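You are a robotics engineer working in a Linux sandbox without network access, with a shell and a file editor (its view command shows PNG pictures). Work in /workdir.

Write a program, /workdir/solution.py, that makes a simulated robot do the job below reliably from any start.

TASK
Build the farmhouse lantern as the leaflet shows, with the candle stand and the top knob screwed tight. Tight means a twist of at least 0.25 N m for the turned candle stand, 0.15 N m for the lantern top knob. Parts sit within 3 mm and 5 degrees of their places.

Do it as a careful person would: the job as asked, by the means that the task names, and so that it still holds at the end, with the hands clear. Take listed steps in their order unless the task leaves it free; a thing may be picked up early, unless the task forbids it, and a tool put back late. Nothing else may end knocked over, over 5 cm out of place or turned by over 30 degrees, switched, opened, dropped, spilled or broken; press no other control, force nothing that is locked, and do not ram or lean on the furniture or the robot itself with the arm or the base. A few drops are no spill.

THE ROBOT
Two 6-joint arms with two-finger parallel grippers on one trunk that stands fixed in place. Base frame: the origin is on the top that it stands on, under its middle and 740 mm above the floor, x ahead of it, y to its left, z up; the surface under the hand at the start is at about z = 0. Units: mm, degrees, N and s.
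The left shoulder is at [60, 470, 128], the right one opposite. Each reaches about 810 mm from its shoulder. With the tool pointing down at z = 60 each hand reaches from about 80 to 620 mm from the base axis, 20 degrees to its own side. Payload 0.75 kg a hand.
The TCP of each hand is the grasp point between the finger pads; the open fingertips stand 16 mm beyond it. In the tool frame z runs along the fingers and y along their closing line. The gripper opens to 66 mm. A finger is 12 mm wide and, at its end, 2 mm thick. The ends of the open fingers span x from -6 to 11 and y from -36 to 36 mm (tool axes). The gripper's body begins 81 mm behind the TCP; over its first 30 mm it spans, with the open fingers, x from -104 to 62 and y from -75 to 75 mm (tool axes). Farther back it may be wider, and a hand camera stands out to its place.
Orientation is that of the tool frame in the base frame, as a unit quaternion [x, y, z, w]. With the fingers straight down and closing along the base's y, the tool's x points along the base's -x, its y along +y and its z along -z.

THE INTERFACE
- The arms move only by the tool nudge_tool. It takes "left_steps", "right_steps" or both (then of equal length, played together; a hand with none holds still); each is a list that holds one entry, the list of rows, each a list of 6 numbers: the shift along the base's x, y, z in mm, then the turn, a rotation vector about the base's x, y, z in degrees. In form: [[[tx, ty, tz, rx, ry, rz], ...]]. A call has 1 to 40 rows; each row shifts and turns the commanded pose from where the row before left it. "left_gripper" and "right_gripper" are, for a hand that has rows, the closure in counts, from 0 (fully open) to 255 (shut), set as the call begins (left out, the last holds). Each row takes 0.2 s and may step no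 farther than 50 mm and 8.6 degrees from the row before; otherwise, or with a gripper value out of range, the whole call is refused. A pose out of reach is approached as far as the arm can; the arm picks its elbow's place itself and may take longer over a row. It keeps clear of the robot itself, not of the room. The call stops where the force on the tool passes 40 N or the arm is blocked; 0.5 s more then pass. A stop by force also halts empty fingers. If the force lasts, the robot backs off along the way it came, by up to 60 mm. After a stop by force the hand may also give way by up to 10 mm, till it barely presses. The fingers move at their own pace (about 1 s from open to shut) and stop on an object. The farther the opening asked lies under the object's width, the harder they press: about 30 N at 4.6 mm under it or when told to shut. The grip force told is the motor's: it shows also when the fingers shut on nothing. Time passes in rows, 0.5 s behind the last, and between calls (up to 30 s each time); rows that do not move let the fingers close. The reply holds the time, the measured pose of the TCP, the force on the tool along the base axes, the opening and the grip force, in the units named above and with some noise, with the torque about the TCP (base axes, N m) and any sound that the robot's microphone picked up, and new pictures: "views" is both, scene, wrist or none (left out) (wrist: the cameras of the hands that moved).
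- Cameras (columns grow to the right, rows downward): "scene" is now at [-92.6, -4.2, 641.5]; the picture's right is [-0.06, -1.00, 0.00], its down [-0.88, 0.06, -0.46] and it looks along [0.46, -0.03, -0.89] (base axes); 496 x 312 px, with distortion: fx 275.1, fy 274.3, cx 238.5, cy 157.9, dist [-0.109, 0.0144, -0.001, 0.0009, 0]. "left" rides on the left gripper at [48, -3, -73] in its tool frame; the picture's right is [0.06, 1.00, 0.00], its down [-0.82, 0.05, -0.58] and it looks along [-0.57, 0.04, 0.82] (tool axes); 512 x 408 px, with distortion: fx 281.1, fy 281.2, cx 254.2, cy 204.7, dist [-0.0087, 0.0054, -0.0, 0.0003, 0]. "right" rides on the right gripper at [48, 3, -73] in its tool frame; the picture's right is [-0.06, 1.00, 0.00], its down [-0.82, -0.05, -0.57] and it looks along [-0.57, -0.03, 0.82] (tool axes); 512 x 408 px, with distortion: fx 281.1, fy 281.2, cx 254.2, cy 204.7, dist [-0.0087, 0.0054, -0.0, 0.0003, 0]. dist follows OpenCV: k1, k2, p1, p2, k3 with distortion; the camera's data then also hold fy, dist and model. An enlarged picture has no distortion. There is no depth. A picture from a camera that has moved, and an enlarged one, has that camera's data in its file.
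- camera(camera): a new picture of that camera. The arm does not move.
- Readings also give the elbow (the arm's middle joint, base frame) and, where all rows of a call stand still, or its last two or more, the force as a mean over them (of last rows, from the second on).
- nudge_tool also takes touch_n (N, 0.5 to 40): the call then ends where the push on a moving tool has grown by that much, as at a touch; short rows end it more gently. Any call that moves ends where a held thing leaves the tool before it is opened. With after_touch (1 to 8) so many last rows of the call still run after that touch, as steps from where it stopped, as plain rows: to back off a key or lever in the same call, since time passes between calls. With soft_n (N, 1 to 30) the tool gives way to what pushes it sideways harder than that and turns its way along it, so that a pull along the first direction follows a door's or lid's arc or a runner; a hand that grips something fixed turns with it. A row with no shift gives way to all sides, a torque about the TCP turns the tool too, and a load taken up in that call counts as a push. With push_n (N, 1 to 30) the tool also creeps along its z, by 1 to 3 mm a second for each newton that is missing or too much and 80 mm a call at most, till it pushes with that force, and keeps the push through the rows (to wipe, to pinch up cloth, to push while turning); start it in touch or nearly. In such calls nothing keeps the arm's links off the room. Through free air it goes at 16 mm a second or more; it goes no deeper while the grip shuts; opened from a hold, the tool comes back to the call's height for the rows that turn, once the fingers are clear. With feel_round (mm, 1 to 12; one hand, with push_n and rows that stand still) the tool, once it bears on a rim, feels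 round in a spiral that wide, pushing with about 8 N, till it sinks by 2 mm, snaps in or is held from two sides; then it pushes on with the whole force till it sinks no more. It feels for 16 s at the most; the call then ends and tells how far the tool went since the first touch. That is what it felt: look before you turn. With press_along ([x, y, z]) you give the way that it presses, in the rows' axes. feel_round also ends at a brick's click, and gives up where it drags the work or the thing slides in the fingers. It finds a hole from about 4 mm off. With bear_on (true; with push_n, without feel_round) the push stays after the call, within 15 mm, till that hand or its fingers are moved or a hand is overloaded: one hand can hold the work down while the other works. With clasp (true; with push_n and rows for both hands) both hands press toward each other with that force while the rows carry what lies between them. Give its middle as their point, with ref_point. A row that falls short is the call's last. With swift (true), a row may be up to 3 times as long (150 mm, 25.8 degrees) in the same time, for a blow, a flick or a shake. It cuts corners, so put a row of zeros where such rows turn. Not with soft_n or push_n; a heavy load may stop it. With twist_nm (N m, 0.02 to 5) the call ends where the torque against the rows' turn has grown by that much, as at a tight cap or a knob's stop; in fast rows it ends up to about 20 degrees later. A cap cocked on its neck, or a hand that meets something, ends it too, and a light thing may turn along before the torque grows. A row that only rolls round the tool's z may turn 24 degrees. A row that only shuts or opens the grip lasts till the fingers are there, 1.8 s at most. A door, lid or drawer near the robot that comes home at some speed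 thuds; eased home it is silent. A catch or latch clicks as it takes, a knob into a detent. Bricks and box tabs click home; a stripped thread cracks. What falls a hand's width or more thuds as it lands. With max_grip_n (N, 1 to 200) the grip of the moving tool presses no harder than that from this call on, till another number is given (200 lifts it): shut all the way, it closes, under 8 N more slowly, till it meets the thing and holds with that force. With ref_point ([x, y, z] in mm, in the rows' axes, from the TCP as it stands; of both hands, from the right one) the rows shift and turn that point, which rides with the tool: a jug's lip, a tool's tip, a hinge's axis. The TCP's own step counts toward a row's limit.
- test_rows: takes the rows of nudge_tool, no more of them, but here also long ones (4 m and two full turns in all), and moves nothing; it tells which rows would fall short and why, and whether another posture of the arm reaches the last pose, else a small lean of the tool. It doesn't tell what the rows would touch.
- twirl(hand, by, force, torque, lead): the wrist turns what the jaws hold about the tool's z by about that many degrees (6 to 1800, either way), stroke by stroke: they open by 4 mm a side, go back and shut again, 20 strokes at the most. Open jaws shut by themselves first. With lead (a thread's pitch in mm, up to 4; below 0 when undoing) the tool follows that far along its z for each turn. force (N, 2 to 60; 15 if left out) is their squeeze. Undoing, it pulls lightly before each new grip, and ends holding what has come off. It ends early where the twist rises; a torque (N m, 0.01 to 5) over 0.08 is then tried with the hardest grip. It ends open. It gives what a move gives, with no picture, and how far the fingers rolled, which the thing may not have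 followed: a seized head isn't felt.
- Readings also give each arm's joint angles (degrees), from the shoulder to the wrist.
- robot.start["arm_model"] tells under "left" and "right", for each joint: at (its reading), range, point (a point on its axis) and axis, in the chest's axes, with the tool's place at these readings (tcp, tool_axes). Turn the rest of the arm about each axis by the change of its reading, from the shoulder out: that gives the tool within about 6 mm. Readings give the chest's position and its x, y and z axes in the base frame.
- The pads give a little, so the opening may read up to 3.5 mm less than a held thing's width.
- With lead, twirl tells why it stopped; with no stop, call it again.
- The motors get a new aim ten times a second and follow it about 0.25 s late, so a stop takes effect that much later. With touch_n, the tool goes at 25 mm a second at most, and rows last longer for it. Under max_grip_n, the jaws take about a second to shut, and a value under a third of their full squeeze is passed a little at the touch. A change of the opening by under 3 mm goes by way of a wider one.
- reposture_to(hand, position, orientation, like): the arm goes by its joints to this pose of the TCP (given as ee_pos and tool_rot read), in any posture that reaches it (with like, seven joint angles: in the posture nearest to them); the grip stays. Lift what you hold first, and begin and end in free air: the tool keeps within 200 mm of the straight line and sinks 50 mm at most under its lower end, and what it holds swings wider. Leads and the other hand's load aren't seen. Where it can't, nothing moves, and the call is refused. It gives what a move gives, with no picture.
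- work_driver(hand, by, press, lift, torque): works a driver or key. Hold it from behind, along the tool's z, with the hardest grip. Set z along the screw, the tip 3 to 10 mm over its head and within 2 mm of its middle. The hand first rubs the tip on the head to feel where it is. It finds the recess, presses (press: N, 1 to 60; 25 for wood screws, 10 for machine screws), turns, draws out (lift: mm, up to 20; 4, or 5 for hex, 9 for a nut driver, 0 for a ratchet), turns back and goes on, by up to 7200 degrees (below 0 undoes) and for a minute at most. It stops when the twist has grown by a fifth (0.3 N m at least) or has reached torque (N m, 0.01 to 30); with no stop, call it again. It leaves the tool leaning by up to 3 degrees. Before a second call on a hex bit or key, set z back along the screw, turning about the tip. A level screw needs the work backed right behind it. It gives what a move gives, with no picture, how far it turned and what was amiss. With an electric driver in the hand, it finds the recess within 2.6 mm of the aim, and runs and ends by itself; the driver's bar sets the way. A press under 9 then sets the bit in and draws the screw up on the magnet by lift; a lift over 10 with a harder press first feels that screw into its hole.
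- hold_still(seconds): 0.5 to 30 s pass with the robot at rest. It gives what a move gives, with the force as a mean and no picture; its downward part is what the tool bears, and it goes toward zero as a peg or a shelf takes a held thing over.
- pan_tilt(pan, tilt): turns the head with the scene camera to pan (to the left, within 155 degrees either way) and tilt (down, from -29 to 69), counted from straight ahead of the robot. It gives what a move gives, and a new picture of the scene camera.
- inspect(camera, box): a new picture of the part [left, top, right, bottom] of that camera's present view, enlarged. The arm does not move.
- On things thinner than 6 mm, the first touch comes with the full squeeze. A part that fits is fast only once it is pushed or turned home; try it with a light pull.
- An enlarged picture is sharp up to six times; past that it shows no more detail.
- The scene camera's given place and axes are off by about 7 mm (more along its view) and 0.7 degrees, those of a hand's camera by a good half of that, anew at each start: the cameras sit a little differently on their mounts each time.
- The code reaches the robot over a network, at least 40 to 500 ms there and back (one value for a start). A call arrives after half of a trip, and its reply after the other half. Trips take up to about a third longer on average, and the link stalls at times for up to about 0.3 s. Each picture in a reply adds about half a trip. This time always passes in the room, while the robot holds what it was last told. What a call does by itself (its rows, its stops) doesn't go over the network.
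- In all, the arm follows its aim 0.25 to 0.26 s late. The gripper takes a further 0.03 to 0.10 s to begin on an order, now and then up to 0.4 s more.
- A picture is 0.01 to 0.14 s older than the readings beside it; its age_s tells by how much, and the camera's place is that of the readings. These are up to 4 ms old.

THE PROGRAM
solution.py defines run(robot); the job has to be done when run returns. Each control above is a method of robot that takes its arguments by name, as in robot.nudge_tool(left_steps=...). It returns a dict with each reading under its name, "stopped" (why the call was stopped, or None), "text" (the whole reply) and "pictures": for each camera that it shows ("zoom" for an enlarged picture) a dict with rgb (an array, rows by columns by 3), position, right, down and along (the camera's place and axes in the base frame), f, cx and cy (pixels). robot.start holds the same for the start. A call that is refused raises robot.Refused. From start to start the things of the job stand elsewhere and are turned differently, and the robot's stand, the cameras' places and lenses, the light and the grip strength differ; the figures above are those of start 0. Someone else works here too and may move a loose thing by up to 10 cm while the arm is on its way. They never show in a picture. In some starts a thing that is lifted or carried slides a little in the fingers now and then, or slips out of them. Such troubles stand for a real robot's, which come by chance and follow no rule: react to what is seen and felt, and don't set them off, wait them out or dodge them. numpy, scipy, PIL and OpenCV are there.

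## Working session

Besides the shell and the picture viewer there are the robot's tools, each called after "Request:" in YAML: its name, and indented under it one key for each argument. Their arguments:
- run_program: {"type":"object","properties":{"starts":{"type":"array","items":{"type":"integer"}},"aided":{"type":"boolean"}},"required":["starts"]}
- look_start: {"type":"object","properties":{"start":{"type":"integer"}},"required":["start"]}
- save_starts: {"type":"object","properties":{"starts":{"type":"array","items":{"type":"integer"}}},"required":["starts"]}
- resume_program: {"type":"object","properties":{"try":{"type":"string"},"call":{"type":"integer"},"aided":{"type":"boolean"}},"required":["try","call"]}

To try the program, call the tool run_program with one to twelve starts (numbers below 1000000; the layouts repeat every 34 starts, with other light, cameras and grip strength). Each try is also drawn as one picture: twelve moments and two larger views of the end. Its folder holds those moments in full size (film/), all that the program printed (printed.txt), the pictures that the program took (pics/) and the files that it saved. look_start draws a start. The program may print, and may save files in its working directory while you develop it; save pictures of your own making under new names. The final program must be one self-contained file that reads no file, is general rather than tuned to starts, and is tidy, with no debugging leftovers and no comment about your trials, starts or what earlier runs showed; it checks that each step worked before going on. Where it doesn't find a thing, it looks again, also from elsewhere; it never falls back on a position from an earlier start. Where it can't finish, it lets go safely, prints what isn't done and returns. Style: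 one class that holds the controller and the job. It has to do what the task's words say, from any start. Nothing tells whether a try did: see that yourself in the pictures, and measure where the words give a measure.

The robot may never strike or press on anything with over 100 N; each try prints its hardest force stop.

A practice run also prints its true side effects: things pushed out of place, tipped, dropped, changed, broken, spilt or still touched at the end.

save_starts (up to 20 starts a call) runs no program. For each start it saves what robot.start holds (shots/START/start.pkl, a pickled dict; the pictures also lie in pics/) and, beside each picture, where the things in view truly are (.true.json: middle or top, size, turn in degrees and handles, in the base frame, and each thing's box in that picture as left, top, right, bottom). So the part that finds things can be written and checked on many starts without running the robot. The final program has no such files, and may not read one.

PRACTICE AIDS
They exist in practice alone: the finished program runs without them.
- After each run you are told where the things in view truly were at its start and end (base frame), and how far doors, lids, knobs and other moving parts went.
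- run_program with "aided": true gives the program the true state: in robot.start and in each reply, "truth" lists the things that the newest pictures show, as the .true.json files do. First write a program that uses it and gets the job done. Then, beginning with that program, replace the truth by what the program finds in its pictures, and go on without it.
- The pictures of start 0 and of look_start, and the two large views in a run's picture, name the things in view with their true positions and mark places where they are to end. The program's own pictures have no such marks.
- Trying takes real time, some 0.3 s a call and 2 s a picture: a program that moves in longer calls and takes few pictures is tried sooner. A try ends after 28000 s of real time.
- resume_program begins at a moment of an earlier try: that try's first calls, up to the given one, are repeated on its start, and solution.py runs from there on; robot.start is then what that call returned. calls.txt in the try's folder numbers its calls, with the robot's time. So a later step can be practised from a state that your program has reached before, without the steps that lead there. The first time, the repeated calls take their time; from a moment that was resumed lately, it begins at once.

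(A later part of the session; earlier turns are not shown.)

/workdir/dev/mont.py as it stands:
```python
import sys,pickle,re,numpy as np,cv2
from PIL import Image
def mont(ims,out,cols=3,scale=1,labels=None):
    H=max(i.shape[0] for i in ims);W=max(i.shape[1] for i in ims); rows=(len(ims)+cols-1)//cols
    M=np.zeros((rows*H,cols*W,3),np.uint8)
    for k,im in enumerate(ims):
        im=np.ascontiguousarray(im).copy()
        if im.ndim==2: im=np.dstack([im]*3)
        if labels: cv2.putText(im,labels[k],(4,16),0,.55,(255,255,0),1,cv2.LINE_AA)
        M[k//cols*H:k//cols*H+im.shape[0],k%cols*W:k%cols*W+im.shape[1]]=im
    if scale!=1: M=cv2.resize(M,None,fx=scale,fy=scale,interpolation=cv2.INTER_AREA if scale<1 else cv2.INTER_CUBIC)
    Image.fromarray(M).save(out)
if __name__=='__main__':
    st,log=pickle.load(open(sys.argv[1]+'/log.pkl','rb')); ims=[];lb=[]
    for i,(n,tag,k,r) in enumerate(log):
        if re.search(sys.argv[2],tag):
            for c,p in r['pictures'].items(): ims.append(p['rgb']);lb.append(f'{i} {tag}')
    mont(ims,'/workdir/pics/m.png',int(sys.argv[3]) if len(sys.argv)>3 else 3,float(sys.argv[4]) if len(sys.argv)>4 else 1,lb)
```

```bash
cd /workdir && ls -la . src dev runs && cat solution.py
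```

```text
.:
total 40
drwxr-xr-x  8 agent agent 4096 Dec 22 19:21 .
drwxr-xr-x 22 root  root  4096 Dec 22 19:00 ..
drwxr-xr-x  3 agent agent 4096 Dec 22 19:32 dev
drwxr-xr-x  2 agent agent 4096 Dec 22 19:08 pics
drwxr-xr-x  8 agent agent 4096 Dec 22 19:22 runs
drwxr-xr-x 19 agent agent 4096 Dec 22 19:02 shots
-rw-r--r--  1 agent agent 2083 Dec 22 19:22 solution.py
drwxr-xr-x  2 agent agent 4096 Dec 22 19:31 src
drwxr-xr-x  3 agent agent 4096 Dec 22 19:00 start0

dev:
total 1400988
drwxr-xr-x 3 agent agent       4096 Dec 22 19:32 .
drwxr-xr-x 8 agent agent       4096 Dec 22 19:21 ..
drwxr-xr-x 2 agent agent       4096 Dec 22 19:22 __pycache__
-rw-r--r-- 1 agent agent       2590 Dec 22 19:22 base.py
-rw-r--r-- 1 agent agent       1536 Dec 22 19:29 c1.py
-rw-r--r-- 1 agent agent       1440 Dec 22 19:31 c2.py
-rw-r--r-- 1 agent agent        965 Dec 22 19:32 c3.py
-rw-r--r-- 1 agent agent 1434533389 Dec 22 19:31 cal.pkl
-rw-r--r-- 1 agent agent       1810 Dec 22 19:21 g1.py
-rw-r--r-- 1 agent agent       1704 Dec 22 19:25 g2.py
-rw-r--r-- 1 agent agent       2675 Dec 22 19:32 g3.py
-rw-r--r-- 1 agent agent       2299 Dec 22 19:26 g4.py
-rw-r--r-- 1 agent agent       3013 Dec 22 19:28 g5.py
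-rw-r--r-- 1 agent agent       1143 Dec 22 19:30 g6.py
-rw-r--r-- 1 agent agent        491 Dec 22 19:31 g7.py
-rw-r--r-- 1 agent agent       4100 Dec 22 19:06 kin.py
-rw-r--r-- 1 agent agent       3672 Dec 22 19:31 lib.py
-rw-r--r-- 1 agent agent       1068 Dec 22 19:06 mont.py

runs:
total 32
drwxr-xr-x 8 agent agent 4096 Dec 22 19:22 .
drwxr-xr-x 8 agent agent 4096 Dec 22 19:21 ..
drwxr-xr-x 4 agent agent 4096 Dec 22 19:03 002_start0
drwxr-xr-x 4 agent agent 4096 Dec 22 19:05 003_start0
drwxr-xr-x 4 agent agent 4096 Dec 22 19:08 004_start0
drwxr-xr-x 4 agent agent 4096 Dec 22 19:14 005_start0
drwxr-xr-x 4 agent agent 4096 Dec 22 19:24 006_start2
drwxr-xr-x 4 agent agent 4096 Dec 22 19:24 006_start9

src:
total 40
drwxr-xr-x 2 agent agent  4096 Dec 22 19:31 .
drwxr-xr-x 8 agent agent  4096 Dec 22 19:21 ..
-rw-r--r-- 1 agent agent  8486 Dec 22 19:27 a_geom.py
-rw-r--r-- 1 agent agent  4471 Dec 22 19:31 b_parts.py
-rw-r--r-- 1 agent agent 10145 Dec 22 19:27 c_vis.py
import sys,os,time
sys.path.insert(0,'/workdir/dev')
from kin import *
def run(robot):
    d=Dev2(robot); d.quiet=1; T={}
    park={h:ik(h,[250,-480*SG[h],330],tool(0,10)) for h in SG}
    for h in SG: d.goq(h,park[h])
    r=d.call('pan_tilt','wide',pan=0,tilt=58); pic=r['pictures']['scene']
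    for o in r['truth']: T[o['name'].split()[-1]]=o
    F=np.array(T['floor']['centre']); d.truth=r['truth']
    d.zoom('scene',pic,F,115,tag='scene_floor')
    for k in range(4):
        d.zoom('scene',pic,F+Rz(T['floor']['yaw']+90*k)@[74,0,4],35,tag='mortise%d'%k)
    P=np.array(T['rib']['centre']); d.zoom('scene',pic,P+[0,70,0],125,tag='scene_ribs')
    rng=np.random.default_rng(1)
    for h in SG:
        Q=[]
        while len(Q)<26:
            dd=F[:2]-SH(h)[:2]; az=np.degrees(np.arctan2(dd[1],dd[0]))+rng.uniform(-75,75)
            R=tool(az,rng.uniform(-25,65),rng.uniform(-170,170) if rng.random()<.6 else rng.uniform(-30,30))
            al=R@np.array([-.45,0,.89]); 
            if al[2]>-.5: continue
            p=F-al*rng.uniform(200,360)-R@[48,0,-73]
            q=ik(h,p,R)
            if q is None or p[2]<120 or p[0]<130 or p[0]>480 or abs(q[3])>100 or abs(q[4])<15 or q[4]<0 or (p-R[:,2]*200)[0]<110: continue
            if min((p+R@[x,y,-90])[2] for x in(-110,62) for y in(-75,75))<110: continue
            Q.append(q)
        while Q:
            q=Q.pop(int(np.argmin([np.abs(q-d.q[h]).sum() for q in Q])))
            d.goq(h,q,still=2,views='wrist',tag='cal_'+h)
        if h=='left':
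            d.goq(h,ik(h,[300,250,250],DOWN))
            for dx in(-70,0,70):
                p,R=view(h,P+[dx,20,0],220,85,0); R=tool(0,-28); p=P+[dx,20,0]-R@[-.571,0,.821]*230-R@[48,0,-73]
                r=d.to(h,p,R,still=2,views='wrist',tag='ribwide')
                if r: d.zoom(h,r['pictures'][h],P+[dx,20,0],60,tag='ribzoom%d'%dx)
        d.to(h,[330,-330*SG[h],280],tool(0,10))
        for g in (0,100,200,255,0): d.lin(h,d.cmd[h][0],still=5,grip=g,views='wrist',tag='fing_'+h)
        d.goq(h,park[h])
    d.save(); pickle.dump(d.truth,open('truth.pkl','wb'))
```

```bash
cd /workdir && cat src/a_geom.py src/b_parts.py
```

```text
"""Builds the farmhouse lantern with two arms, guided by edge models of its parts."""
import itertools

import cv2
import numpy as np
from scipy.optimize import least_squares
from scipy.spatial import ConvexHull
from scipy.spatial.transform import Rotation

UP = np.array([0.0, 0.0, 1.0])


# ---------------------------------------------------------------- rigid motions (mm, degrees)

def unit(v):
    v = np.asarray(v, float)
    return v / np.maximum(np.linalg.norm(v, axis=-1, keepdims=True), 1e-12)


def turn(vector):
    return cv2.Rodrigues(np.radians(np.asarray(vector, float)))[0]


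def turn_of(rotation):
    return Rotation.from_matrix(rotation).as_rotvec(degrees=True)


def rot_x(angle):
    return turn([angle, 0, 0])


def rot_y(angle):
    return turn([0, angle, 0])


def rot_z(angle):
    return turn([0, 0, angle])


def frame(origin=(0, 0, 0), rotation=None):
    pose = np.eye(4)
    pose[:3, 3] = origin
    if rotation is not None:
        pose[:3, :3] = rotation
    return pose


def inverse(pose):
    return frame(-pose[:3, :3].T @ pose[:3, 3], pose[:3, :3].T)


def apply(pose, points):
    return np.asarray(points, float) @ pose[:3, :3].T + pose[:3, 3]


def shifted(pose, shift):
    return frame(pose[:3, 3] + shift, pose[:3, :3])


def stepped(pose, step):
    """The pose after a shift and a turn about its own origin, both in the outer axes."""
    return frame(pose[:3, 3] + step[:3], turn(step[3:]) @ pose[:3, :3])


def step_between(start, end):
    return np.r_[end[:3, 3] - start[:3, 3], turn_of(end[:3, :3] @ start[:3, :3].T)]


def heading_of(vector):
    return np.degrees(np.arctan2(vector[1], vector[0]))


def level(angle):
    return np.array([np.cos(np.radians(angle)), np.sin(np.radians(angle)), 0.0])


def wrapped(angle, period=360.0):
    return (angle + period / 2) % period - period / 2


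def lean_of(pose):
    return np.degrees(np.arccos(np.clip(pose[2, 2], -1, 1)))


# ---------------------------------------------------------------- shapes

class Lathe:
    """A body of revolution about z. The profile (r, z) runs anticlockwise round its section;
    a third entry marks a corner that shows as a ring."""

    def __init__(self, profile, clear=False, pitch=2.0):
        self.profile = np.array([p[:2] for p in profile], float)
        self.sharp = np.array([len(p) > 2 for p in profile])
        self.clear = clear
        self.radius, self.top = self.profile.max(axis=0)
        self.bottom = self.profile[:, 1].min()
        along = np.roll(self.profile, -1, axis=0) - self.profile
        self.normals = unit(np.c_[along[:, 1], -along[:, 0]])
        counts = np.where(self.profile[:, 0] > 0, np.clip(6.3 * self.profile[:, 0] / pitch, 16, 72), 0).astype(int)
        self.ring = np.repeat(np.arange(len(counts)), counts)
        self.ring_angle = np.concatenate([(np.arange(n) + 0.5) * 2 * np.pi / max(n, 1) for n in counts])
        counts = np.maximum(np.linalg.norm(along, axis=1) / pitch, 1).astype(int)
        self.side = np.repeat(np.arange(len(counts)), counts)
        self.side_share = np.concatenate([(np.arange(n) + 0.5) / n for n in counts])[:, None]
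        section = np.zeros((int(8 * (self.top - self.bottom)) + 17, int(8 * self.radius) + 9), np.uint8)
        cv2.fillPoly(section, [np.round((self.profile - [0, self.bottom - 1]) * 8).astype(np.int32)], 1)
        self.section = cv2.erode(section, np.ones((7, 7), np.uint8)) > 0

    def edges(self, eye):
        """Points and tangents of the rings and the outline as seen from the eye, and which of them count."""
        r, z = self.profile[self.ring].T
        cos, sin = np.cos(self.ring_angle), np.sin(self.ring_angle)
        radial = eye[0] * cos + eye[1] * sin - r
        after, before = self.normals[self.ring], self.normals[self.ring - 1]
        faces_after = after[:, 0] * radial + after[:, 1] * (eye[2] - z) > 0
        faces_before = before[:, 0] * radial + before[:, 1] * (eye[2] - z) > 0
        shows = np.where(self.sharp[self.ring], faces_after | faces_before, faces_after != faces_before)
        points, tangents, valid = [np.c_[r * cos, r * sin, z]], [np.c_[-sin, cos, 0 * z]], [shows]
        start, end = self.profile[self.side], np.roll(self.profile, -1, axis=0)[self.side]
        r, z = (start + self.side_share * (end - start)).T
        nr, nz = self.normals[self.side].T
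        grazing = (nr * r + nz * (z - eye[2])) / ((nr + 1e-9) * max(np.hypot(eye[0], eye[1]), 1e-6))
        for sign in (1, -1):
            angle = np.arctan2(eye[1], eye[0]) + sign * np.arccos(np.clip(grazing, -1, 1))
            cos, sin = np.cos(angle), np.sin(angle)
            points.append(np.c_[r * cos, r * sin, z])
            tangents.append(np.c_[-nz * cos, -nz * sin, nr])
            valid.append((np.abs(grazing) < 0.97) & ((np.abs(nr) if self.clear else nr) > 0.1))
        return np.vstack(points), np.vstack(tangents), np.concatenate(valid)

    def hides(self, points, eye):
        hidden = np.zeros(len(points), bool)
        if self.clear:
            return hidden
        rays = unit(eye - points)
        middle = np.array([0, 0, (self.top + self.bottom) / 2])
        size = np.hypot(self.radius, (self.top - self.bottom) / 2)
        nearest = ((middle - points) * rays).sum(axis=1)
        near = np.flatnonzero(np.linalg.norm(points + rays * nearest[:, None] - middle, axis=1) < size)
        reach = np.maximum(nearest[near, None] + np.arange(-size, size, 1.0), 0)
        probes = points[near, None] + rays[near, None] * reach[..., None]
        rows = np.clip((probes[..., 2] - self.bottom + 1) * 8, 0, self.section.shape[0] - 1).astype(int)
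        columns = np.minimum(np.hypot(probes[..., 0], probes[..., 1]) * 8, self.section.shape[1] - 1).astype(int)
        hidden[near] = (self.section[rows, columns] & (reach > 0.5)).any(axis=1)
        return hidden

    def distance(self, points):
        radial = np.hypot(points[:, 0], points[:, 1]) - self.radius
        return np.maximum(radial, np.maximum(points[:, 2] - self.top, self.bottom - points[:, 2]))


class Solid:
    """Convex pieces, given by their corners, with the straight edges that show and any turned pieces."""

    def __init__(self, pieces, lines=(), turned=(), pitch=3.0):
        self.corners = np.vstack(pieces)
        self.hulls = [np.unique(ConvexHull(piece).equations.round(6), axis=0) for piece in pieces]
        self.turned = list(turned)
        self.lines = np.array(lines, float).reshape(-1, 2, 3)
        counts = np.maximum(np.linalg.norm(self.lines[:, 1] - self.lines[:, 0], axis=1) / pitch, 1).astype(int)
        self.line = np.repeat(np.arange(len(counts)), counts)
        self.share = np.array([(i + 0.5) / n for n in counts for i in range(n)]).reshape(-1, 1)

    def edges(self, eye):
        start, end = self.lines[self.line, 0], self.lines[self.line, 1]
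        sets = [(start + self.share * (end - start), unit(end - start), np.ones(len(start), bool))]
        sets += [piece.edges(eye) for piece in self.turned]
        return tuple(np.concatenate(column) for column in zip(*sets))

    def hides(self, points, eye, margin=-0.3):
        hidden = np.zeros(len(points), bool)
        for planes in self.hulls:
            outside = points @ planes[:, :3].T + planes[:, 3] - margin
            rate = (eye - points) @ planes[:, :3].T
            crossing = -outside / np.where(np.abs(rate) < 1e-9, 1e-9, rate)
            enter = np.where(rate < 0, crossing, 0).max(axis=1)
            hidden |= np.maximum(enter, 0) < np.where(rate < 0, 1, crossing).min(axis=1)
        for piece in self.turned:
            hidden |= piece.hides(points, eye)
        return hidden

    def distance(self, points):
        gaps = [(points @ planes[:, :3].T + planes[:, 3]).max(axis=1) for planes in self.hulls]
        return np.min(gaps + [piece.distance(points) for piece in self.turned], axis=0)


def box(xs, ys, zs):
    return np.array(list(itertools.product(xs, ys, zs)), float)


def polygon(apothem, sides, z, middle=(0, 0)):
    return np.array([level((i + 0.5) * 360 / sides) * apothem / np.cos(np.pi / sides) + [*middle, z]
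                     for i in range(sides)])


def loop(corners):
    return list(zip(corners, np.roll(corners, -1, axis=0)))


def prism(apothem, sides, height):
    """The corners and the edges of a regular prism that stands on z = 0."""
    low, high = polygon(apothem, sides, 0), polygon(apothem, sides, height)
    return np.vstack([low, high]), loop(low) + loop(high) + list(zip(low, high))


# ---------------------------------------------------------------- the parts and the hand

RING = "ring"
FLOOR_TOP, STUD_TOP, MORTISE_RADIUS = 26.0, 40.0, 74.0
BLOCK_TOP, ROD_TOP = 19.0, 68.0
RIB_HEIGHTS = [0, 24, 40, 56, 72, 90, 110, 130, 155, 181.6, 187]
RIB_MIDDLES = [0, 0, -1.0, -4.0, -8.2, -13.9, -21.5, -30.2, -42.4, -56.8, -56.8]


def rectangle(x, half_x, half_y, z):
    return box([x - half_x, x + half_x], [-half_y, half_y], [z])[[0, 1, 3, 2]]


def bolt(foot, top):
    return Lathe([(0, foot), (4, foot, RING), (4, top - 1), (3, top, RING), (0, top)])


def floor_shape():
    corners, lines = prism(95, 8, FLOOR_TOP)
    for angle in (0, 90, 180, 270):
        lines += loop(rectangle(MORTISE_RADIUS, 6.7, 8.7, FLOOR_TOP - 1.1) @ rot_z(angle).T)
    return Solid([corners - (corners[:, 2:] > 0) * UP], lines, [bolt(FLOOR_TOP, STUD_TOP)])


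def block_shape():
    corners, lines = prism(29, 4, BLOCK_TOP)
    return Solid([corners], lines, [bolt(BLOCK_TOP, ROD_TOP)], pitch=2.0)


def rib_shape():
    """A rib stands on its foot at the origin and bends toward -x."""
    body = [rectangle(0, 4.9, 6.6, 0), rectangle(0, 6.2, 8, 1.4)]
    body += [rectangle(x, 6.2, 8, z) for x, z in zip(RIB_MIDDLES[1:], RIB_HEIGHTS[1:])]
    tenon = [rectangle(RIB_MIDDLES[-1], half, half, z) for half, z in ((5.45, 187), (5.45, 194), (2.5, 200))]
    pieces, lines = [], loop(body[0]) + loop(body[-1]) + loop(tenon[-1])
    for sections in (body, tenon):
        for low, high in zip(sections, sections[1:]):
            pieces.append(np.vstack([low, high]))
            lines += list(zip(low, high))
    return Solid(pieces, lines)


SHAPES = {
    "floor": floor_shape(),
    "block": block_shape(),
    "rib": rib_shape(),
    "dish": Lathe([(4.5, 0, RING), (43, 0), (44.6, 1.5, RING), (46, 16, RING), (43, 16, RING), (40.4, 3.2, RING),
                   (4.5, 3.2, RING)], clear=True),
    "stand": Lathe([(0, 12), (4.3, 12), (4.3, 0, RING), (26, 0, RING), (26, 4.9), (21.4, 10), (13.6, 14.4), (11.3, 19),
                    (11.3, 25), (12.7, 30.2), (29, 40, RING), (29, 54, RING), (26.4, 54, RING), (26.4, 46.3, RING),
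                    (18.2, 46.3, RING), (18.2, 40, RING), (0, 40)]),
    "votive": Lathe([(0, 0), (15.5, 0), (17, 1.1), (17, 42, RING), (14.5, 42, RING), (14.5, 39.6), (2, 39.6),
                     (3.8, 44.5), (2.4, 52), (0, 57)]),
    "chimney": Lathe([(22.1, 0, RING), (24.5, 0, RING), (24.5, 62, RING), (22.1, 62, RING)], clear=True),
    "roof": Lathe([(4.5, 0), (41.5, 0, RING), (41.5, 3, RING), (12, 3, RING), (12, 18, RING), (4.5, 18, RING)]),
    "ring": Lathe([(21 + 6.3 * np.cos(a), 7 + 6.3 * np.sin(a)) for a in np.radians(np.arange(-90, 270, 30))]),
    "bead": Lathe([(4.5, 0, RING), (6.9, 0.8), (10.2, 3), (11.95, 6.3), (12.5, 10), (11.95, 13.7), (10.2, 17),
                   (6.9, 19.2), (4.5, 20, RING)], pitch=1.5),
    "knob": Lathe([(0, 10), (4.2, 10), (4.2, 0, RING), (13.6, 0, RING), (13.6, 3.9, RING), (11.6, 5), (8.6, 8), (9.7, 12),
                   (12.8, 16), (15.55, 20), (15.55, 28), (14.05, 32), (9.9, 36), (5.2, 38.8), (0, 40)], pitch=1.5),
}


def hand_pieces(opening):
    """The hand as convex pieces in the tool frame: two fingers, their carriages, rail, motor, camera and bracket."""
    pieces = []
    for side in (1, -1):
        inner = opening / 2
        finger = np.vstack([box([-2, 9], [inner, inner + 2.7], [16]), box([-21, 22], [inner + 4, inner + 22], [-30]),
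                            box([-31, 30], [inner + 7, inner + 30], [-58])])
        pieces += [finger * [1, side, 1], box([-31, 30], [inner + 7, inner + 30], [-81, -58]) * [1, side, 1]]
    return pieces + [box([-24, 24], [-64, 64], [-112, -81]), box([-36, 24], [-32, 32], [-215, -112]),
                     box([24, 62], [-16, 16], [-102, -68]), box([-112, -24], [-25, 25], [-132, -80])]


class Fingers(Solid):
    """The fingers as their own camera sees them."""

    def __init__(self, opening):
        lines = []
        for side in (1, -1):
            tip, heel, outer_tip, back, outer_back = (
                np.array([x, side * (opening / 2 + y), z]) for x, y, z in
                ((-1.1, 0, 15.3), (8.45, 0, 15.3), (8.45, 2.7, 15.3), (-21.35, 5.65, -40.3), (18, 21.2, -30.3)))
            lines += [(tip, back), (tip, heel), (outer_tip, outer_back)]
        super().__init__(hand_pieces(opening)[:4], lines, pitch=1.5)

    def hides(self, points, eye, margin=1.0):
        return super().hides(points, eye, margin)
```

```bash
cd /workdir && cat src/c_vis.py dev/lib.py dev/base.py dev/kin.py
```

```text
# ---------------------------------------------------------------- seeing

class Node:
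    """Something with a pose: a part, a hand or a camera. It rides on its parent."""

    def __init__(self, name, pose, shape=None, parent=None):
        self.name, self.local, self.shape, self.parent = name, pose, shape, parent

    @property
    def pose(self):
        return self.local if self.parent is None else self.parent.pose @ self.local

    @pose.setter
    def pose(self, pose):
        self.local = pose if self.parent is None else inverse(self.parent.pose) @ pose

    @property
    def place(self):
        return self.pose[:3, 3]

    def attach(self, parent):
        pose, self.parent = self.pose, parent
        self.pose = pose

    def chain(self):
        return [self] + ([] if self.parent is None else self.parent.chain())


class View:
    """A picture without distortion, and the camera that took it."""

    def __init__(self, picture, camera):
        self.camera = camera
        self.f, self.middle = picture["f"], np.array([picture["cx"], picture["cy"]])
        self.rgb = np.ascontiguousarray(picture["rgb"])
        self.size = np.array(self.rgb.shape[1::-1])
        self.image = cv2.GaussianBlur(np.sqrt(self.rgb.astype(np.float32) + 8) * 20, (0, 0), 0.8)
        self._strengths = None

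    def project(self, points):
        local = apply(inverse(self.camera.pose), points)
        depth = np.maximum(local[..., 2], 1.0)
        return local[..., :2] / depth[..., None] * self.f + self.middle, depth

    def rays(self, pixels):
        pixels = np.atleast_2d(pixels)
        return np.c_[(pixels - self.middle) / self.f, np.ones(len(pixels))] @ self.camera.pose[:3, :3].T

    def on_plane(self, pixels, height):
        rays = self.rays(pixels)
        return self.camera.place + rays * ((height - self.camera.place[2]) / rays[:, 2:])

    def inside(self, pixels, margin=3):
        return np.all((pixels >= margin) & (pixels <= self.size - 1 - margin), axis=-1)

    def sample(self, pixels, image=None):
        pixels = pixels.astype(np.float32)
        return cv2.remap(self.image if image is None else image, pixels[..., 0], pixels[..., 1],
                         cv2.INTER_LINEAR, borderMode=cv2.BORDER_REPLICATE)

    def strengths(self):
        """For each of twelve directions, how clearly an edge runs across it, from 0 to 1."""
        if self._strengths is None:
            gx, gy = (cv2.Sobel(self.image, cv2.CV_32F, *d, scale=1 / 8) for d in ((1, 0), (0, 1)))
            xx, xy, yy = (cv2.GaussianBlur((a * b).sum(axis=2), (0, 0), 0.7) for a, b in ((gx, gx), (gx, gy), (gy, gy)))
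            size = np.sqrt(xx + yy)
            ridge = size / (size + 1.0 + cv2.GaussianBlur(size, (0, 0), 5.0))
            self._strengths = []
            for angle in np.arange(12) * np.pi / 12:
                c, s = np.float32(np.cos(angle)), np.float32(np.sin(angle))
                share = (c * c * xx + 2 * c * s * xy + s * s * yy) / (xx + yy + 1e-6)
                self._strengths.append(ridge * (share ** 4 - 0.27))
        return self._strengths


class Outline:
    """The edges of a body that one view should show, and the edges found near them."""

    def __init__(self, view, body, others=()):
        self.view, self.body = view, body
        pose, eye = body.pose, view.camera.place
        own_eye = apply(inverse(pose), eye)
        points, tangents, valid = body.shape.edges(own_eye)
        pixels, depth = view.project(apply(pose, points))
        valid = valid & view.inside(pixels) & (depth > 15)
        valid &= np.linalg.norm(np.cross(tangents, unit(own_eye - points)), axis=1) > 0.25
        index = np.flatnonzero(valid)
        index = index[~body.shape.hides(points[index], own_eye)]
        for other in others:
            if other is not body and len(index):
                into = inverse(other.pose)
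                index = index[~other.shape.hides(apply(into @ pose, points[index]), apply(into, eye))]
        self.index, self.points = index, points[index]
        along = view.project(apply(pose, self.points + 0.1 * tangents[index]))[0] - pixels[index]
        self.normals = unit(along[:, ::-1] * [1, -1])
        self.pixels, self.scale = pixels[index], view.f / depth[index]
        self.found = self.quality = None

    def scores(self, low, high):
        """The mean edge strength under the outline for each whole-pixel shift from low to high."""
        strengths, size = self.view.strengths(), np.subtract(high, low) + 1
        total = np.zeros(size[::-1], np.float32)
        bins = np.round(np.arctan2(self.normals[:, 1], self.normals[:, 0]) * 12 / np.pi).astype(int) % 12
        width, height = self.view.size
        for (u, v), b in zip((np.round(self.pixels).astype(int) + low).tolist(), bins.tolist()):
            u0, v0, u1, v1 = max(u, 0), max(v, 0), min(u + size[0], width), min(v + size[1], height)
            if u1 > u0 and v1 > v0:
                total[v0 - v:v1 - v, u0 - u:u1 - u] += strengths[b][v0:v1, u0:u1]
        return total / max(len(bins), 1)

    def snap(self, reach):
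        """Takes the shift within reach (mm) that best lays the outline on the picture's edges."""
        span = int(np.clip(reach * np.median(self.scale), 2, 150))
        scores = self.scores((-span, -span), (span, span))
        grid = np.arange(-span, span + 1) / span
        scores *= 1 - 0.12 * (grid[None] ** 2 + grid[:, None] ** 2)
        shift = np.array(np.unravel_index(scores.argmax(), scores.shape)[::-1]) - span
        self.found = ((self.pixels + shift) * self.normals).sum(axis=1)[:, None]
        self.quality = np.ones_like(self.found)

    def search(self, reach):
        """Finds up to three edges across each point of the outline, within reach (mm)."""
        span = np.clip(reach * np.median(self.scale), 2.5, 40)
        across = np.arange(-span - 1, span + 1.01, 0.5)
        line = self.pixels[:, None] + across[:, None] * self.normals[:, None]
        sideways = self.normals[:, None, ::-1] * [1, -1]
        colours = sum(self.view.sample(line + k * sideways) for k in (-2.4, -1.2, 0, 1.2, 2.4)) / 5
        slope = np.linalg.norm(colours[:, 2:] - colours[:, :-2], axis=2)
        left, middle, right = slope[:, :-2], slope[:, 1:-1], slope[:, 2:]
        peaks = np.where((middle > left) & (middle >= right) & self.view.inside(line[:, 2:-2], 1), middle, 0)
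        offsets = across[2:-2] + 0.25 * (right - left) / np.maximum(2 * middle - left - right, 1e-6)
        best = np.argsort(-peaks, axis=1)[:, :3]
        peaks = np.take_along_axis(peaks, best, axis=1)
        self.found = (self.pixels * self.normals).sum(axis=1)[:, None] + np.take_along_axis(offsets, best, axis=1)
        self.quality = peaks ** 2 / (peaks ** 2 + 1.0) * np.sqrt(peaks / (peaks[:, :1] + 1e-6))

    def misses(self, width):
        """How far (mm) each point lies from its likeliest edge, and how much that edge counts."""
        pixels = self.view.project(apply(self.body.pose, self.points))[0]
        misses = (self.found - (pixels * self.normals).sum(axis=1)[:, None]) / self.scale[:, None]
        spread = np.maximum(width, 0.8 / self.scale)[:, None]
        weights = self.quality / (1 + (misses / spread) ** 2) ** 2
        rows, best = np.arange(len(misses)), weights.argmax(axis=1)
        return misses[rows, best], weights[rows, best]

    def gradients(self):
        """The points in the room, and for each the way in which a move changes its miss."""
        points, camera = apply(self.body.pose, self.points), self.view.camera.pose
        local = apply(inverse(camera), points)
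        inward = -(self.normals * local[:, :2]).sum(axis=1) / local[:, 2]
        return points, np.c_[self.normals, inward] @ camera[:3, :3].T

    @property
    def support(self):
        """The share of the outline that lies on edges of the picture."""
        if self.found is None or not len(self.points):
            return 0.0
        return float(np.mean(self.misses(0.5)[1] > 0.3))


def fit(pairs, free, others=(), reach=0.0, widths=(2.5, 1.2, 0.6, 0.35)):
    """Moves the free nodes till the bodies' outlines lie on the edges in their views.

    pairs holds (view, body); free gives for each node how far its pose may be off, as six standard deviations
    along and about the base axes; reach (mm) is how far to search at first. Returns the outlines."""
    nodes = list(free)
    start = {node: node.local for node in nodes}
    stiffness = np.concatenate([1 / np.square(np.asarray(free[node], float)) for node in nodes])
    outlines = []
    for width in ((None,) if reach else ()) + tuple(widths):
        outlines = [Outline(view, body, others) for view, body in pairs]
        usable = [outline for outline in outlines if len(outline.points) >= 6]
        for outline in usable:
            outline.snap(reach) if width is None else outline.search(2 * width)
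        for _ in range(4):
            drift = np.concatenate([step_between(node.pose @ inverse(node.local) @ start[node], node.pose)
                                    for node in nodes])
            matrix, vector = np.diag(stiffness), -stiffness * drift
            for outline in usable:
                misses, weights = outline.misses(1e3 if width is None else width)
                points, ways = outline.gradients()
                rows = np.zeros((len(points), 6 * len(nodes)))
                for i, node in enumerate(nodes):
                    sign = (node in outline.body.chain()) - (node in outline.view.camera.chain())
                    rows[:, 6 * i:6 * i + 6] = sign * np.c_[ways, np.radians(np.cross(points - node.place, ways))]
                noise = 0.12 ** 2 + (0.4 / outline.scale) ** 2 + (3.0 if width is None else width / 3) ** 2
                weights = weights / noise * min(1.0, 60 / len(points))
                matrix += (rows.T * weights) @ rows
                vector += rows.T @ (weights * misses)
            steps = np.linalg.solve(matrix, vector).reshape(-1, 6)
            for node, step in sorted(zip(nodes, steps), key=lambda item: -len(item[0].chain())):
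                node.pose = stepped(node.pose, step)
    return outlines

import os
os.environ["OMP_NUM_THREADS"]=os.environ["OPENBLAS_NUM_THREADS"]="1"
import glob,pickle,sys
for _f in sorted(glob.glob('/workdir/src/[a-e]_*.py')): exec(compile(open(_f).read(),_f,'exec'))
from mont import mont
np.set_printoptions(precision=2,suppress=True,linewidth=170)
def campose(p): 
    R=np.c_[p['right'],p['down'],p['along']]; u,s,v=np.linalg.svd(R); return frame(p['position'],u@v)
def load(run,start='*'):
    return pickle.load(open(glob.glob(f'/workdir/runs/{run:03d}_start{start}/log.pkl')[0],'rb'))
def tagged(log,tag):
    return [r for n,t,k,r in log if t==tag and r['pictures']][0]
def mkview(r,cam=None):
    p=list(r['pictures'].values())[0]; return View(p,cam or Node('cam',campose(p)))
def draw(view,outs,k=1,gam=1):
    im=cv2.resize(view.rgb,None,fx=k,fy=k,interpolation=cv2.INTER_CUBIC)
    if gam!=1: im=(255*(im/255.)**gam).astype(np.uint8)
    for o in outs:
        if o.view is not view or not len(o.points): continue
        px=view.project(apply(o.body.pose,o.points))[0]
        w=o.misses(.5)[1] if o.found is not None else np.ones(len(px))
        for (u,v),ww in zip((px+.5)*k-.5,w): cv2.circle(im,(int(u*16),int(v*16)),14,(0,255,0) if ww>.3 else (255,0,0),-1,cv2.LINE_AA,4)
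    return im
def shapefit(make,p0,sig,items,rounds=(1.5,1,.6,.4,.3,.3),verbose=True):
    "items: (view, body, free). Refits the shape's parameters along with the poses."
    p0=np.array(p0,float); p=p0.copy(); sig=np.broadcast_to(np.array(sig,float),p.shape); act=np.flatnonzero(sig>0)
    def edges_like(ref,shape,eye):
        def cp(a,b):
            for k in('ring','ring_angle','side','side_share','line','share'):
                if hasattr(a,k): setattr(b,k,getattr(a,k))
            for x,y in zip(getattr(a,'turned',[]),getattr(b,'turned',[])): cp(x,y)
        cp(ref,shape); return shape.edges(eye)[0]
    for w in rounds:
        sh=make(p); alts=[make(p+np.eye(len(p))[j]*.02) for j in act]; outs=[]
        n=len(act)+6*len(items); A=np.zeros((n,n)); b=np.zeros(n)
        A[range(len(act)),range(len(act))]=1/sig[act]**2; b[:len(act)]=-(p-p0)[act]/sig[act]**2
        for i,(v,body,fr) in enumerate(items):
            body.shape=sh; o=fit([(v,body)],{body:fr},widths=(w,))[0]; o=Outline(v,body); o.search(2*w); outs.append(o)
            m,wt=o.misses(w); P,ways=o.gradients(); eye=apply(inverse(body.pose),v.camera.place); J=np.zeros((len(m),n))
            for j,a in enumerate(alts): J[:,j]=((edges_like(sh,a,eye)[o.index]-o.points)@body.pose[:3,:3].T*ways).sum(1)/.02
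            s=len(act)+6*i; J[:,s:s+6]=np.c_[ways,np.radians(np.cross(P-body.place,ways))]
            wt=wt/(.15**2+(.5/o.scale)**2)*.3; A+=(J.T*wt)@J; b+=J.T@(wt*m); A[range(s,s+6),range(s,s+6)]+=1/np.array(fr,float)**2
        d=np.linalg.solve(A,b); p[act]+=d[:len(act)]
        for i,(v,body,fr) in enumerate(items): body.pose=stepped(body.pose,d[len(act)+6*i:][:6])
    sd=np.zeros(len(p)); sd[act]=np.sqrt(np.diag(np.linalg.inv(A)))[:len(act)]
    outs=[]
    for v,body,fr in items: body.shape=make(p); outs+=fit([(v,body)],{body:fr},widths=(.35,))
    if verbose: print(p,'\n sd',sd,'\n support',[round(o.support,2) for o in outs])
    return p,outs
def undist(p):
    if 'dist' not in p: return p
    K=np.array([[p['f'],0,p['cx']],[0,p['fy'],p['cy']],[0,0,1]]); K2=K.copy(); K2[1,1]=p['f']
    q=dict(p); q['rgb']=cv2.undistort(p['rgb'],K,np.array(p['dist']),None,K2); return q
def toolpose(r,h): return frame(r[h+'_ee_pos'],Rotation.from_quat(r[h+'_tool_rot']).as_matrix())
def mount(r,h): return inverse(toolpose(r,h))@campose(r['pictures'][h])
class Lines:
    def __init__(s,sh): s.edges=sh.edges
    def hides(s,P,e): return np.zeros(len(P),bool)
import numpy as np, pickle, os, time
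from scipy.spatial.transform import Rotation as Rot
def Rv(v): return Rot.from_rotvec(np.radians(v)).as_matrix()
def rv(R): return np.degrees(Rot.from_matrix(R).as_rotvec())
DOWN=np.diag([-1.,1,-1])
def tool(az=0,tilt=0,roll=0):
    "az: heading of the fingers' lean, tilt from straight down, roll about the tool z"
    return Rv([0,0,az])@Rv([0,-tilt,0])@DOWN@Rv([0,0,roll])
class Dev:
    def __init__(s,robot):
        s.r=robot; s.last=robot.start; s.log=[]; s.cmd={}
        for h in('left','right'): s.cmd[h]=s.pose(h)
    def pose(s,h):
        return np.array(s.last[h+'_ee_pos'],float),Rot.from_quat(s.last[h+'_tool_rot']).as_matrix()
    def call(s,name,tag='',**k):
        t=time.time()
        r=getattr(s.r,name)(**k)
        if 'left_ee_pos' in r: s.last=r
        s.log.append((name,tag,k,r))
        return r
    def rows(s,a,b,step=25,turn=6):
        d=b[0]-a[0]; w=rv(b[1]@a[1].T)
        n=int(max(1,np.ceil(np.linalg.norm(d)/step),np.ceil(np.linalg.norm(w)/turn)))
        return [list(map(float,np.r_[d,w]/n))]*n
    def go(s,h,p,R=None,step=25,turn=6,grip=None,still=0,tag='',frm='meas',**k):
        a=s.pose(h) if frm=='meas' else s.cmd[h]
        R=a[1] if R is None else R
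        rows=s.rows(a,(np.array(p,float),R),step,turn)+[[0.]*6]*still
        if grip is not None: k[h+'_gripper']=int(grip)
        while len(rows)>40:
            s.call('nudge_tool',**{h+'_steps':[rows[:40]]}); rows=rows[40:]
        r=s.call('nudge_tool',tag,**{h+'_steps':[rows]},**k)
        s.cmd[h]=(np.array(p,float),R)
        s.show(h,tag)
        return r
    def show(s,h,tag=''):
        r=s.last; p,R=s.pose(h)
        if tag and not getattr(s,"quiet",0): print(len(s.log),tag,h,'t',r['time_s'],'p',p,'err',(p-s.cmd[h][0]).round(1),rv(R@s.cmd[h][1].T).round(1),'F',r[h+'_contact_force'],'T',r[h+'_torque'],'w',r[h+'_grip_width'],r[h+'_gripper_force'],r['stopped'] or '', '|'.join(l for l in r['text'].split('\n') if not l.startswith(('left','right','time_s','chest','head'))))
    def zoom(s,cam,pic,P,half,tag=''):
        d=np.array(P,float)-pic['position']; z=d@pic['along']
        x,y=d@pic['right']/z,d@pic['down']/z; k=pic['dist']; r2=x*x+y*y; g=1+k[0]*r2+k[1]*r2*r2
        u=pic['cx']+pic['f']*x*g; v=pic['cy']+pic['f']*y*g; H,W=pic['rgb'].shape[:2]
        hh=half*pic['f']/z; hw=hh*W/H
        u=np.clip(u,hw,W-hw); v=np.clip(v,hh,H-hh)
        return s.call('inspect',tag,camera=cam,box=[float(u-hw),float(v-hh),float(u+hw),float(v+hh)])
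    def save(s,name='log.pkl'):
        pickle.dump((s.r.start,s.log),open(name,'wb'))
import numpy as np
from base import *
def Rx(a): a=np.radians(a);c,s=np.cos(a),np.sin(a); return np.array([[1,0,0],[0,c,-s],[0,s,c]])
def Ry(a): a=np.radians(a);c,s=np.cos(a),np.sin(a); return np.array([[c,0,s],[0,1,0],[-s,0,c]])
def Rz(a): a=np.radians(a);c,s=np.cos(a),np.sin(a); return np.array([[c,-s,0],[s,c,0],[0,0,1]])
T0=Ry(90); L1=np.hypot(60,300); L2=300.; L3=199.7; A0=np.degrees(np.arctan2(60,300))
LIM=np.array([[-175,175],[-104,70],[2,178],[-175,175],[-105,126],[-175,175]],float)
SG={'left':-1,'right':1}
def SH(h): return np.array([60,-470.*SG[h],128])
def fk(h,q,full=False):
    s=SG[h]; R=Rz(s*q[0]); e=SH(h)+R@Ry(q[1])@[60,0,300]; R=R@Ry(q[1]+q[2]-90); w=e+R[:,0]*L2
    R=R@Rx(s*q[3])@Ry(q[4])@Rx(s*q[5])@T0
    return (w+R[:,2]*L3,R,e,w) if full else (w+R[:,2]*L3,R)
def ik(h,p,R,near=None):
    s=SG[h]; w=np.array(p,float)-R[:,2]*L3-SH(h); a=np.degrees(np.arctan2(w[1],w[0])); r=np.hypot(w[0],w[1]); D=np.hypot(r,w[2])
    if D>L1+L2-3 or D<100: return None
    q2=np.degrees(np.arctan2(r,w[2])-np.arccos((L1**2+D*D-L2**2)/(2*L1*D)))-A0
    q3=180-np.degrees(np.arccos((L1**2+L2**2-D*D)/(2*L1*L2)))+A0
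    M=(Rz(a)@Ry(q2+q3-90)).T@R@T0.T; out=[]
    for f in(1,-1):
        q5=f*np.degrees(np.arccos(np.clip(M[0,0],-1,1)))
        q4=np.degrees(np.arctan2(f*M[1,0],-f*M[2,0])); q6=np.degrees(np.arctan2(f*M[0,1],f*M[0,2]))
        q=np.array([s*a,q2,q3,s*q4,q5,s*q6])
        if np.all(q>LIM[:,0]+1)and np.all(q<LIM[:,1]-1): out.append(q)
    if not out: return None
    near=np.array([0,0,90,0,80,0.]) if near is None else near
    return min(out,key=lambda q:np.abs(q-near).sum())
def joints(r,h): return np.delete(np.array(r[h+'_joint angles']),2)
CAM={'left':(np.array([48,-3,-73.]),),'right':(np.array([48,3,-73.]),)}
def camT(r,h):
    p=np.array(r[h+'_ee_pos']);R=Rot.from_quat(r[h+'_tool_rot']).as_matrix();c=r['pictures'][h]
    return R.T@(c['position']-p),R.T@np.c_[c['right'],c['down'],c['along']]
class Dev2(Dev):
    def __init__(s,robot):
        super().__init__(robot); s.q={h:ik(h,*s.cmd[h],joints(s.last,h)) for h in SG}
    def goq(s,h,q,still=0,grip=None,tag='',speed=1,**k):
        q0=s.q[h]; q=np.array(q,float)
        for n in range(1,120):
            P=[s.cmd[h]]+[fk(h,q0+(q-q0)*(i+1)/n) for i in range(n)]
            rows=[list(map(float,np.r_[b[0]-a[0],rv(b[1]@a[1].T)])) for a,b in zip(P,P[1:])]
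            A=np.array(rows)
            if np.linalg.norm(A[:,:3],axis=1).max()<35*speed and np.linalg.norm(A[:,3:],axis=1).max()<8*speed and np.abs(q-q0).max()/n<10*speed: break
        rows+=[[0.]*6]*still
        if grip is not None: k[h+'_gripper']=int(grip)
        while len(rows)>40:
            s.call('nudge_tool',**{h+'_steps':[rows[:40]]}); rows=rows[40:]
        r=s.call('nudge_tool',tag,**{h+'_steps':[rows]},**k)
        s.cmd[h]=P[-1]; s.q[h]=q; s.show(h,tag); return r
    def to(s,h,p,R,**k):
        q=ik(h,p,R,s.q[h])
        if q is None: print('unreachable',h,p); return None
        return s.goq(h,q,**k)
    def lin(s,h,p,R=None,**k):
        R=s.cmd[h][1] if R is None else R
        r=s.go(h,p,R,frm='cmd',**k)
        if r['stopped']: s.cmd[h]=s.pose(h)
        q=ik(h,*s.cmd[h],joints(s.last,h)); s.q[h]=q if q is not None else joints(s.last,h); return r
def view(h,P,dist,elev,daz=0):
    "tool pose whose camera looks at P from that elevation"
    d=np.array(P[:2])-SH(h)[:2]; az=np.degrees(np.arctan2(d[1],d[0]))+daz
    R=tool(az,90-elev-34.8); al=R@np.array([-.571,0,.821])
    return np.array(P,float)-al*dist-R@[48,0,-73],R
if __name__=='__main__':
    import pickle
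    for i in range(0,17,3):
        s=pickle.load(open(f'shots/{i}/start.pkl','rb'))
        for h in SG:
            q=joints(s,h);p,R=fk(h,q); R2=Rot.from_quat(s[h+'_tool_rot']).as_matrix()
            c=camT(s,h);pc=s['pictures'][h]
            print(i,h,(p-s[h+'_ee_pos']).round(1),rv(R@R2.T).round(1),(ik(h,s[h+'_ee_pos'],R2,q)-q).round(1),s['arm_model'][h]['point'][1],c[0].round(1),rv(c[1]).round(1),pc['f'],pc['cx'],pc['cy'],pc['rgb'].shape)
        pc=s['pictures']['scene'];print(pc['f'],pc['cx'],pc['cy'],pc['dist'],pc['rgb'].shape)
```

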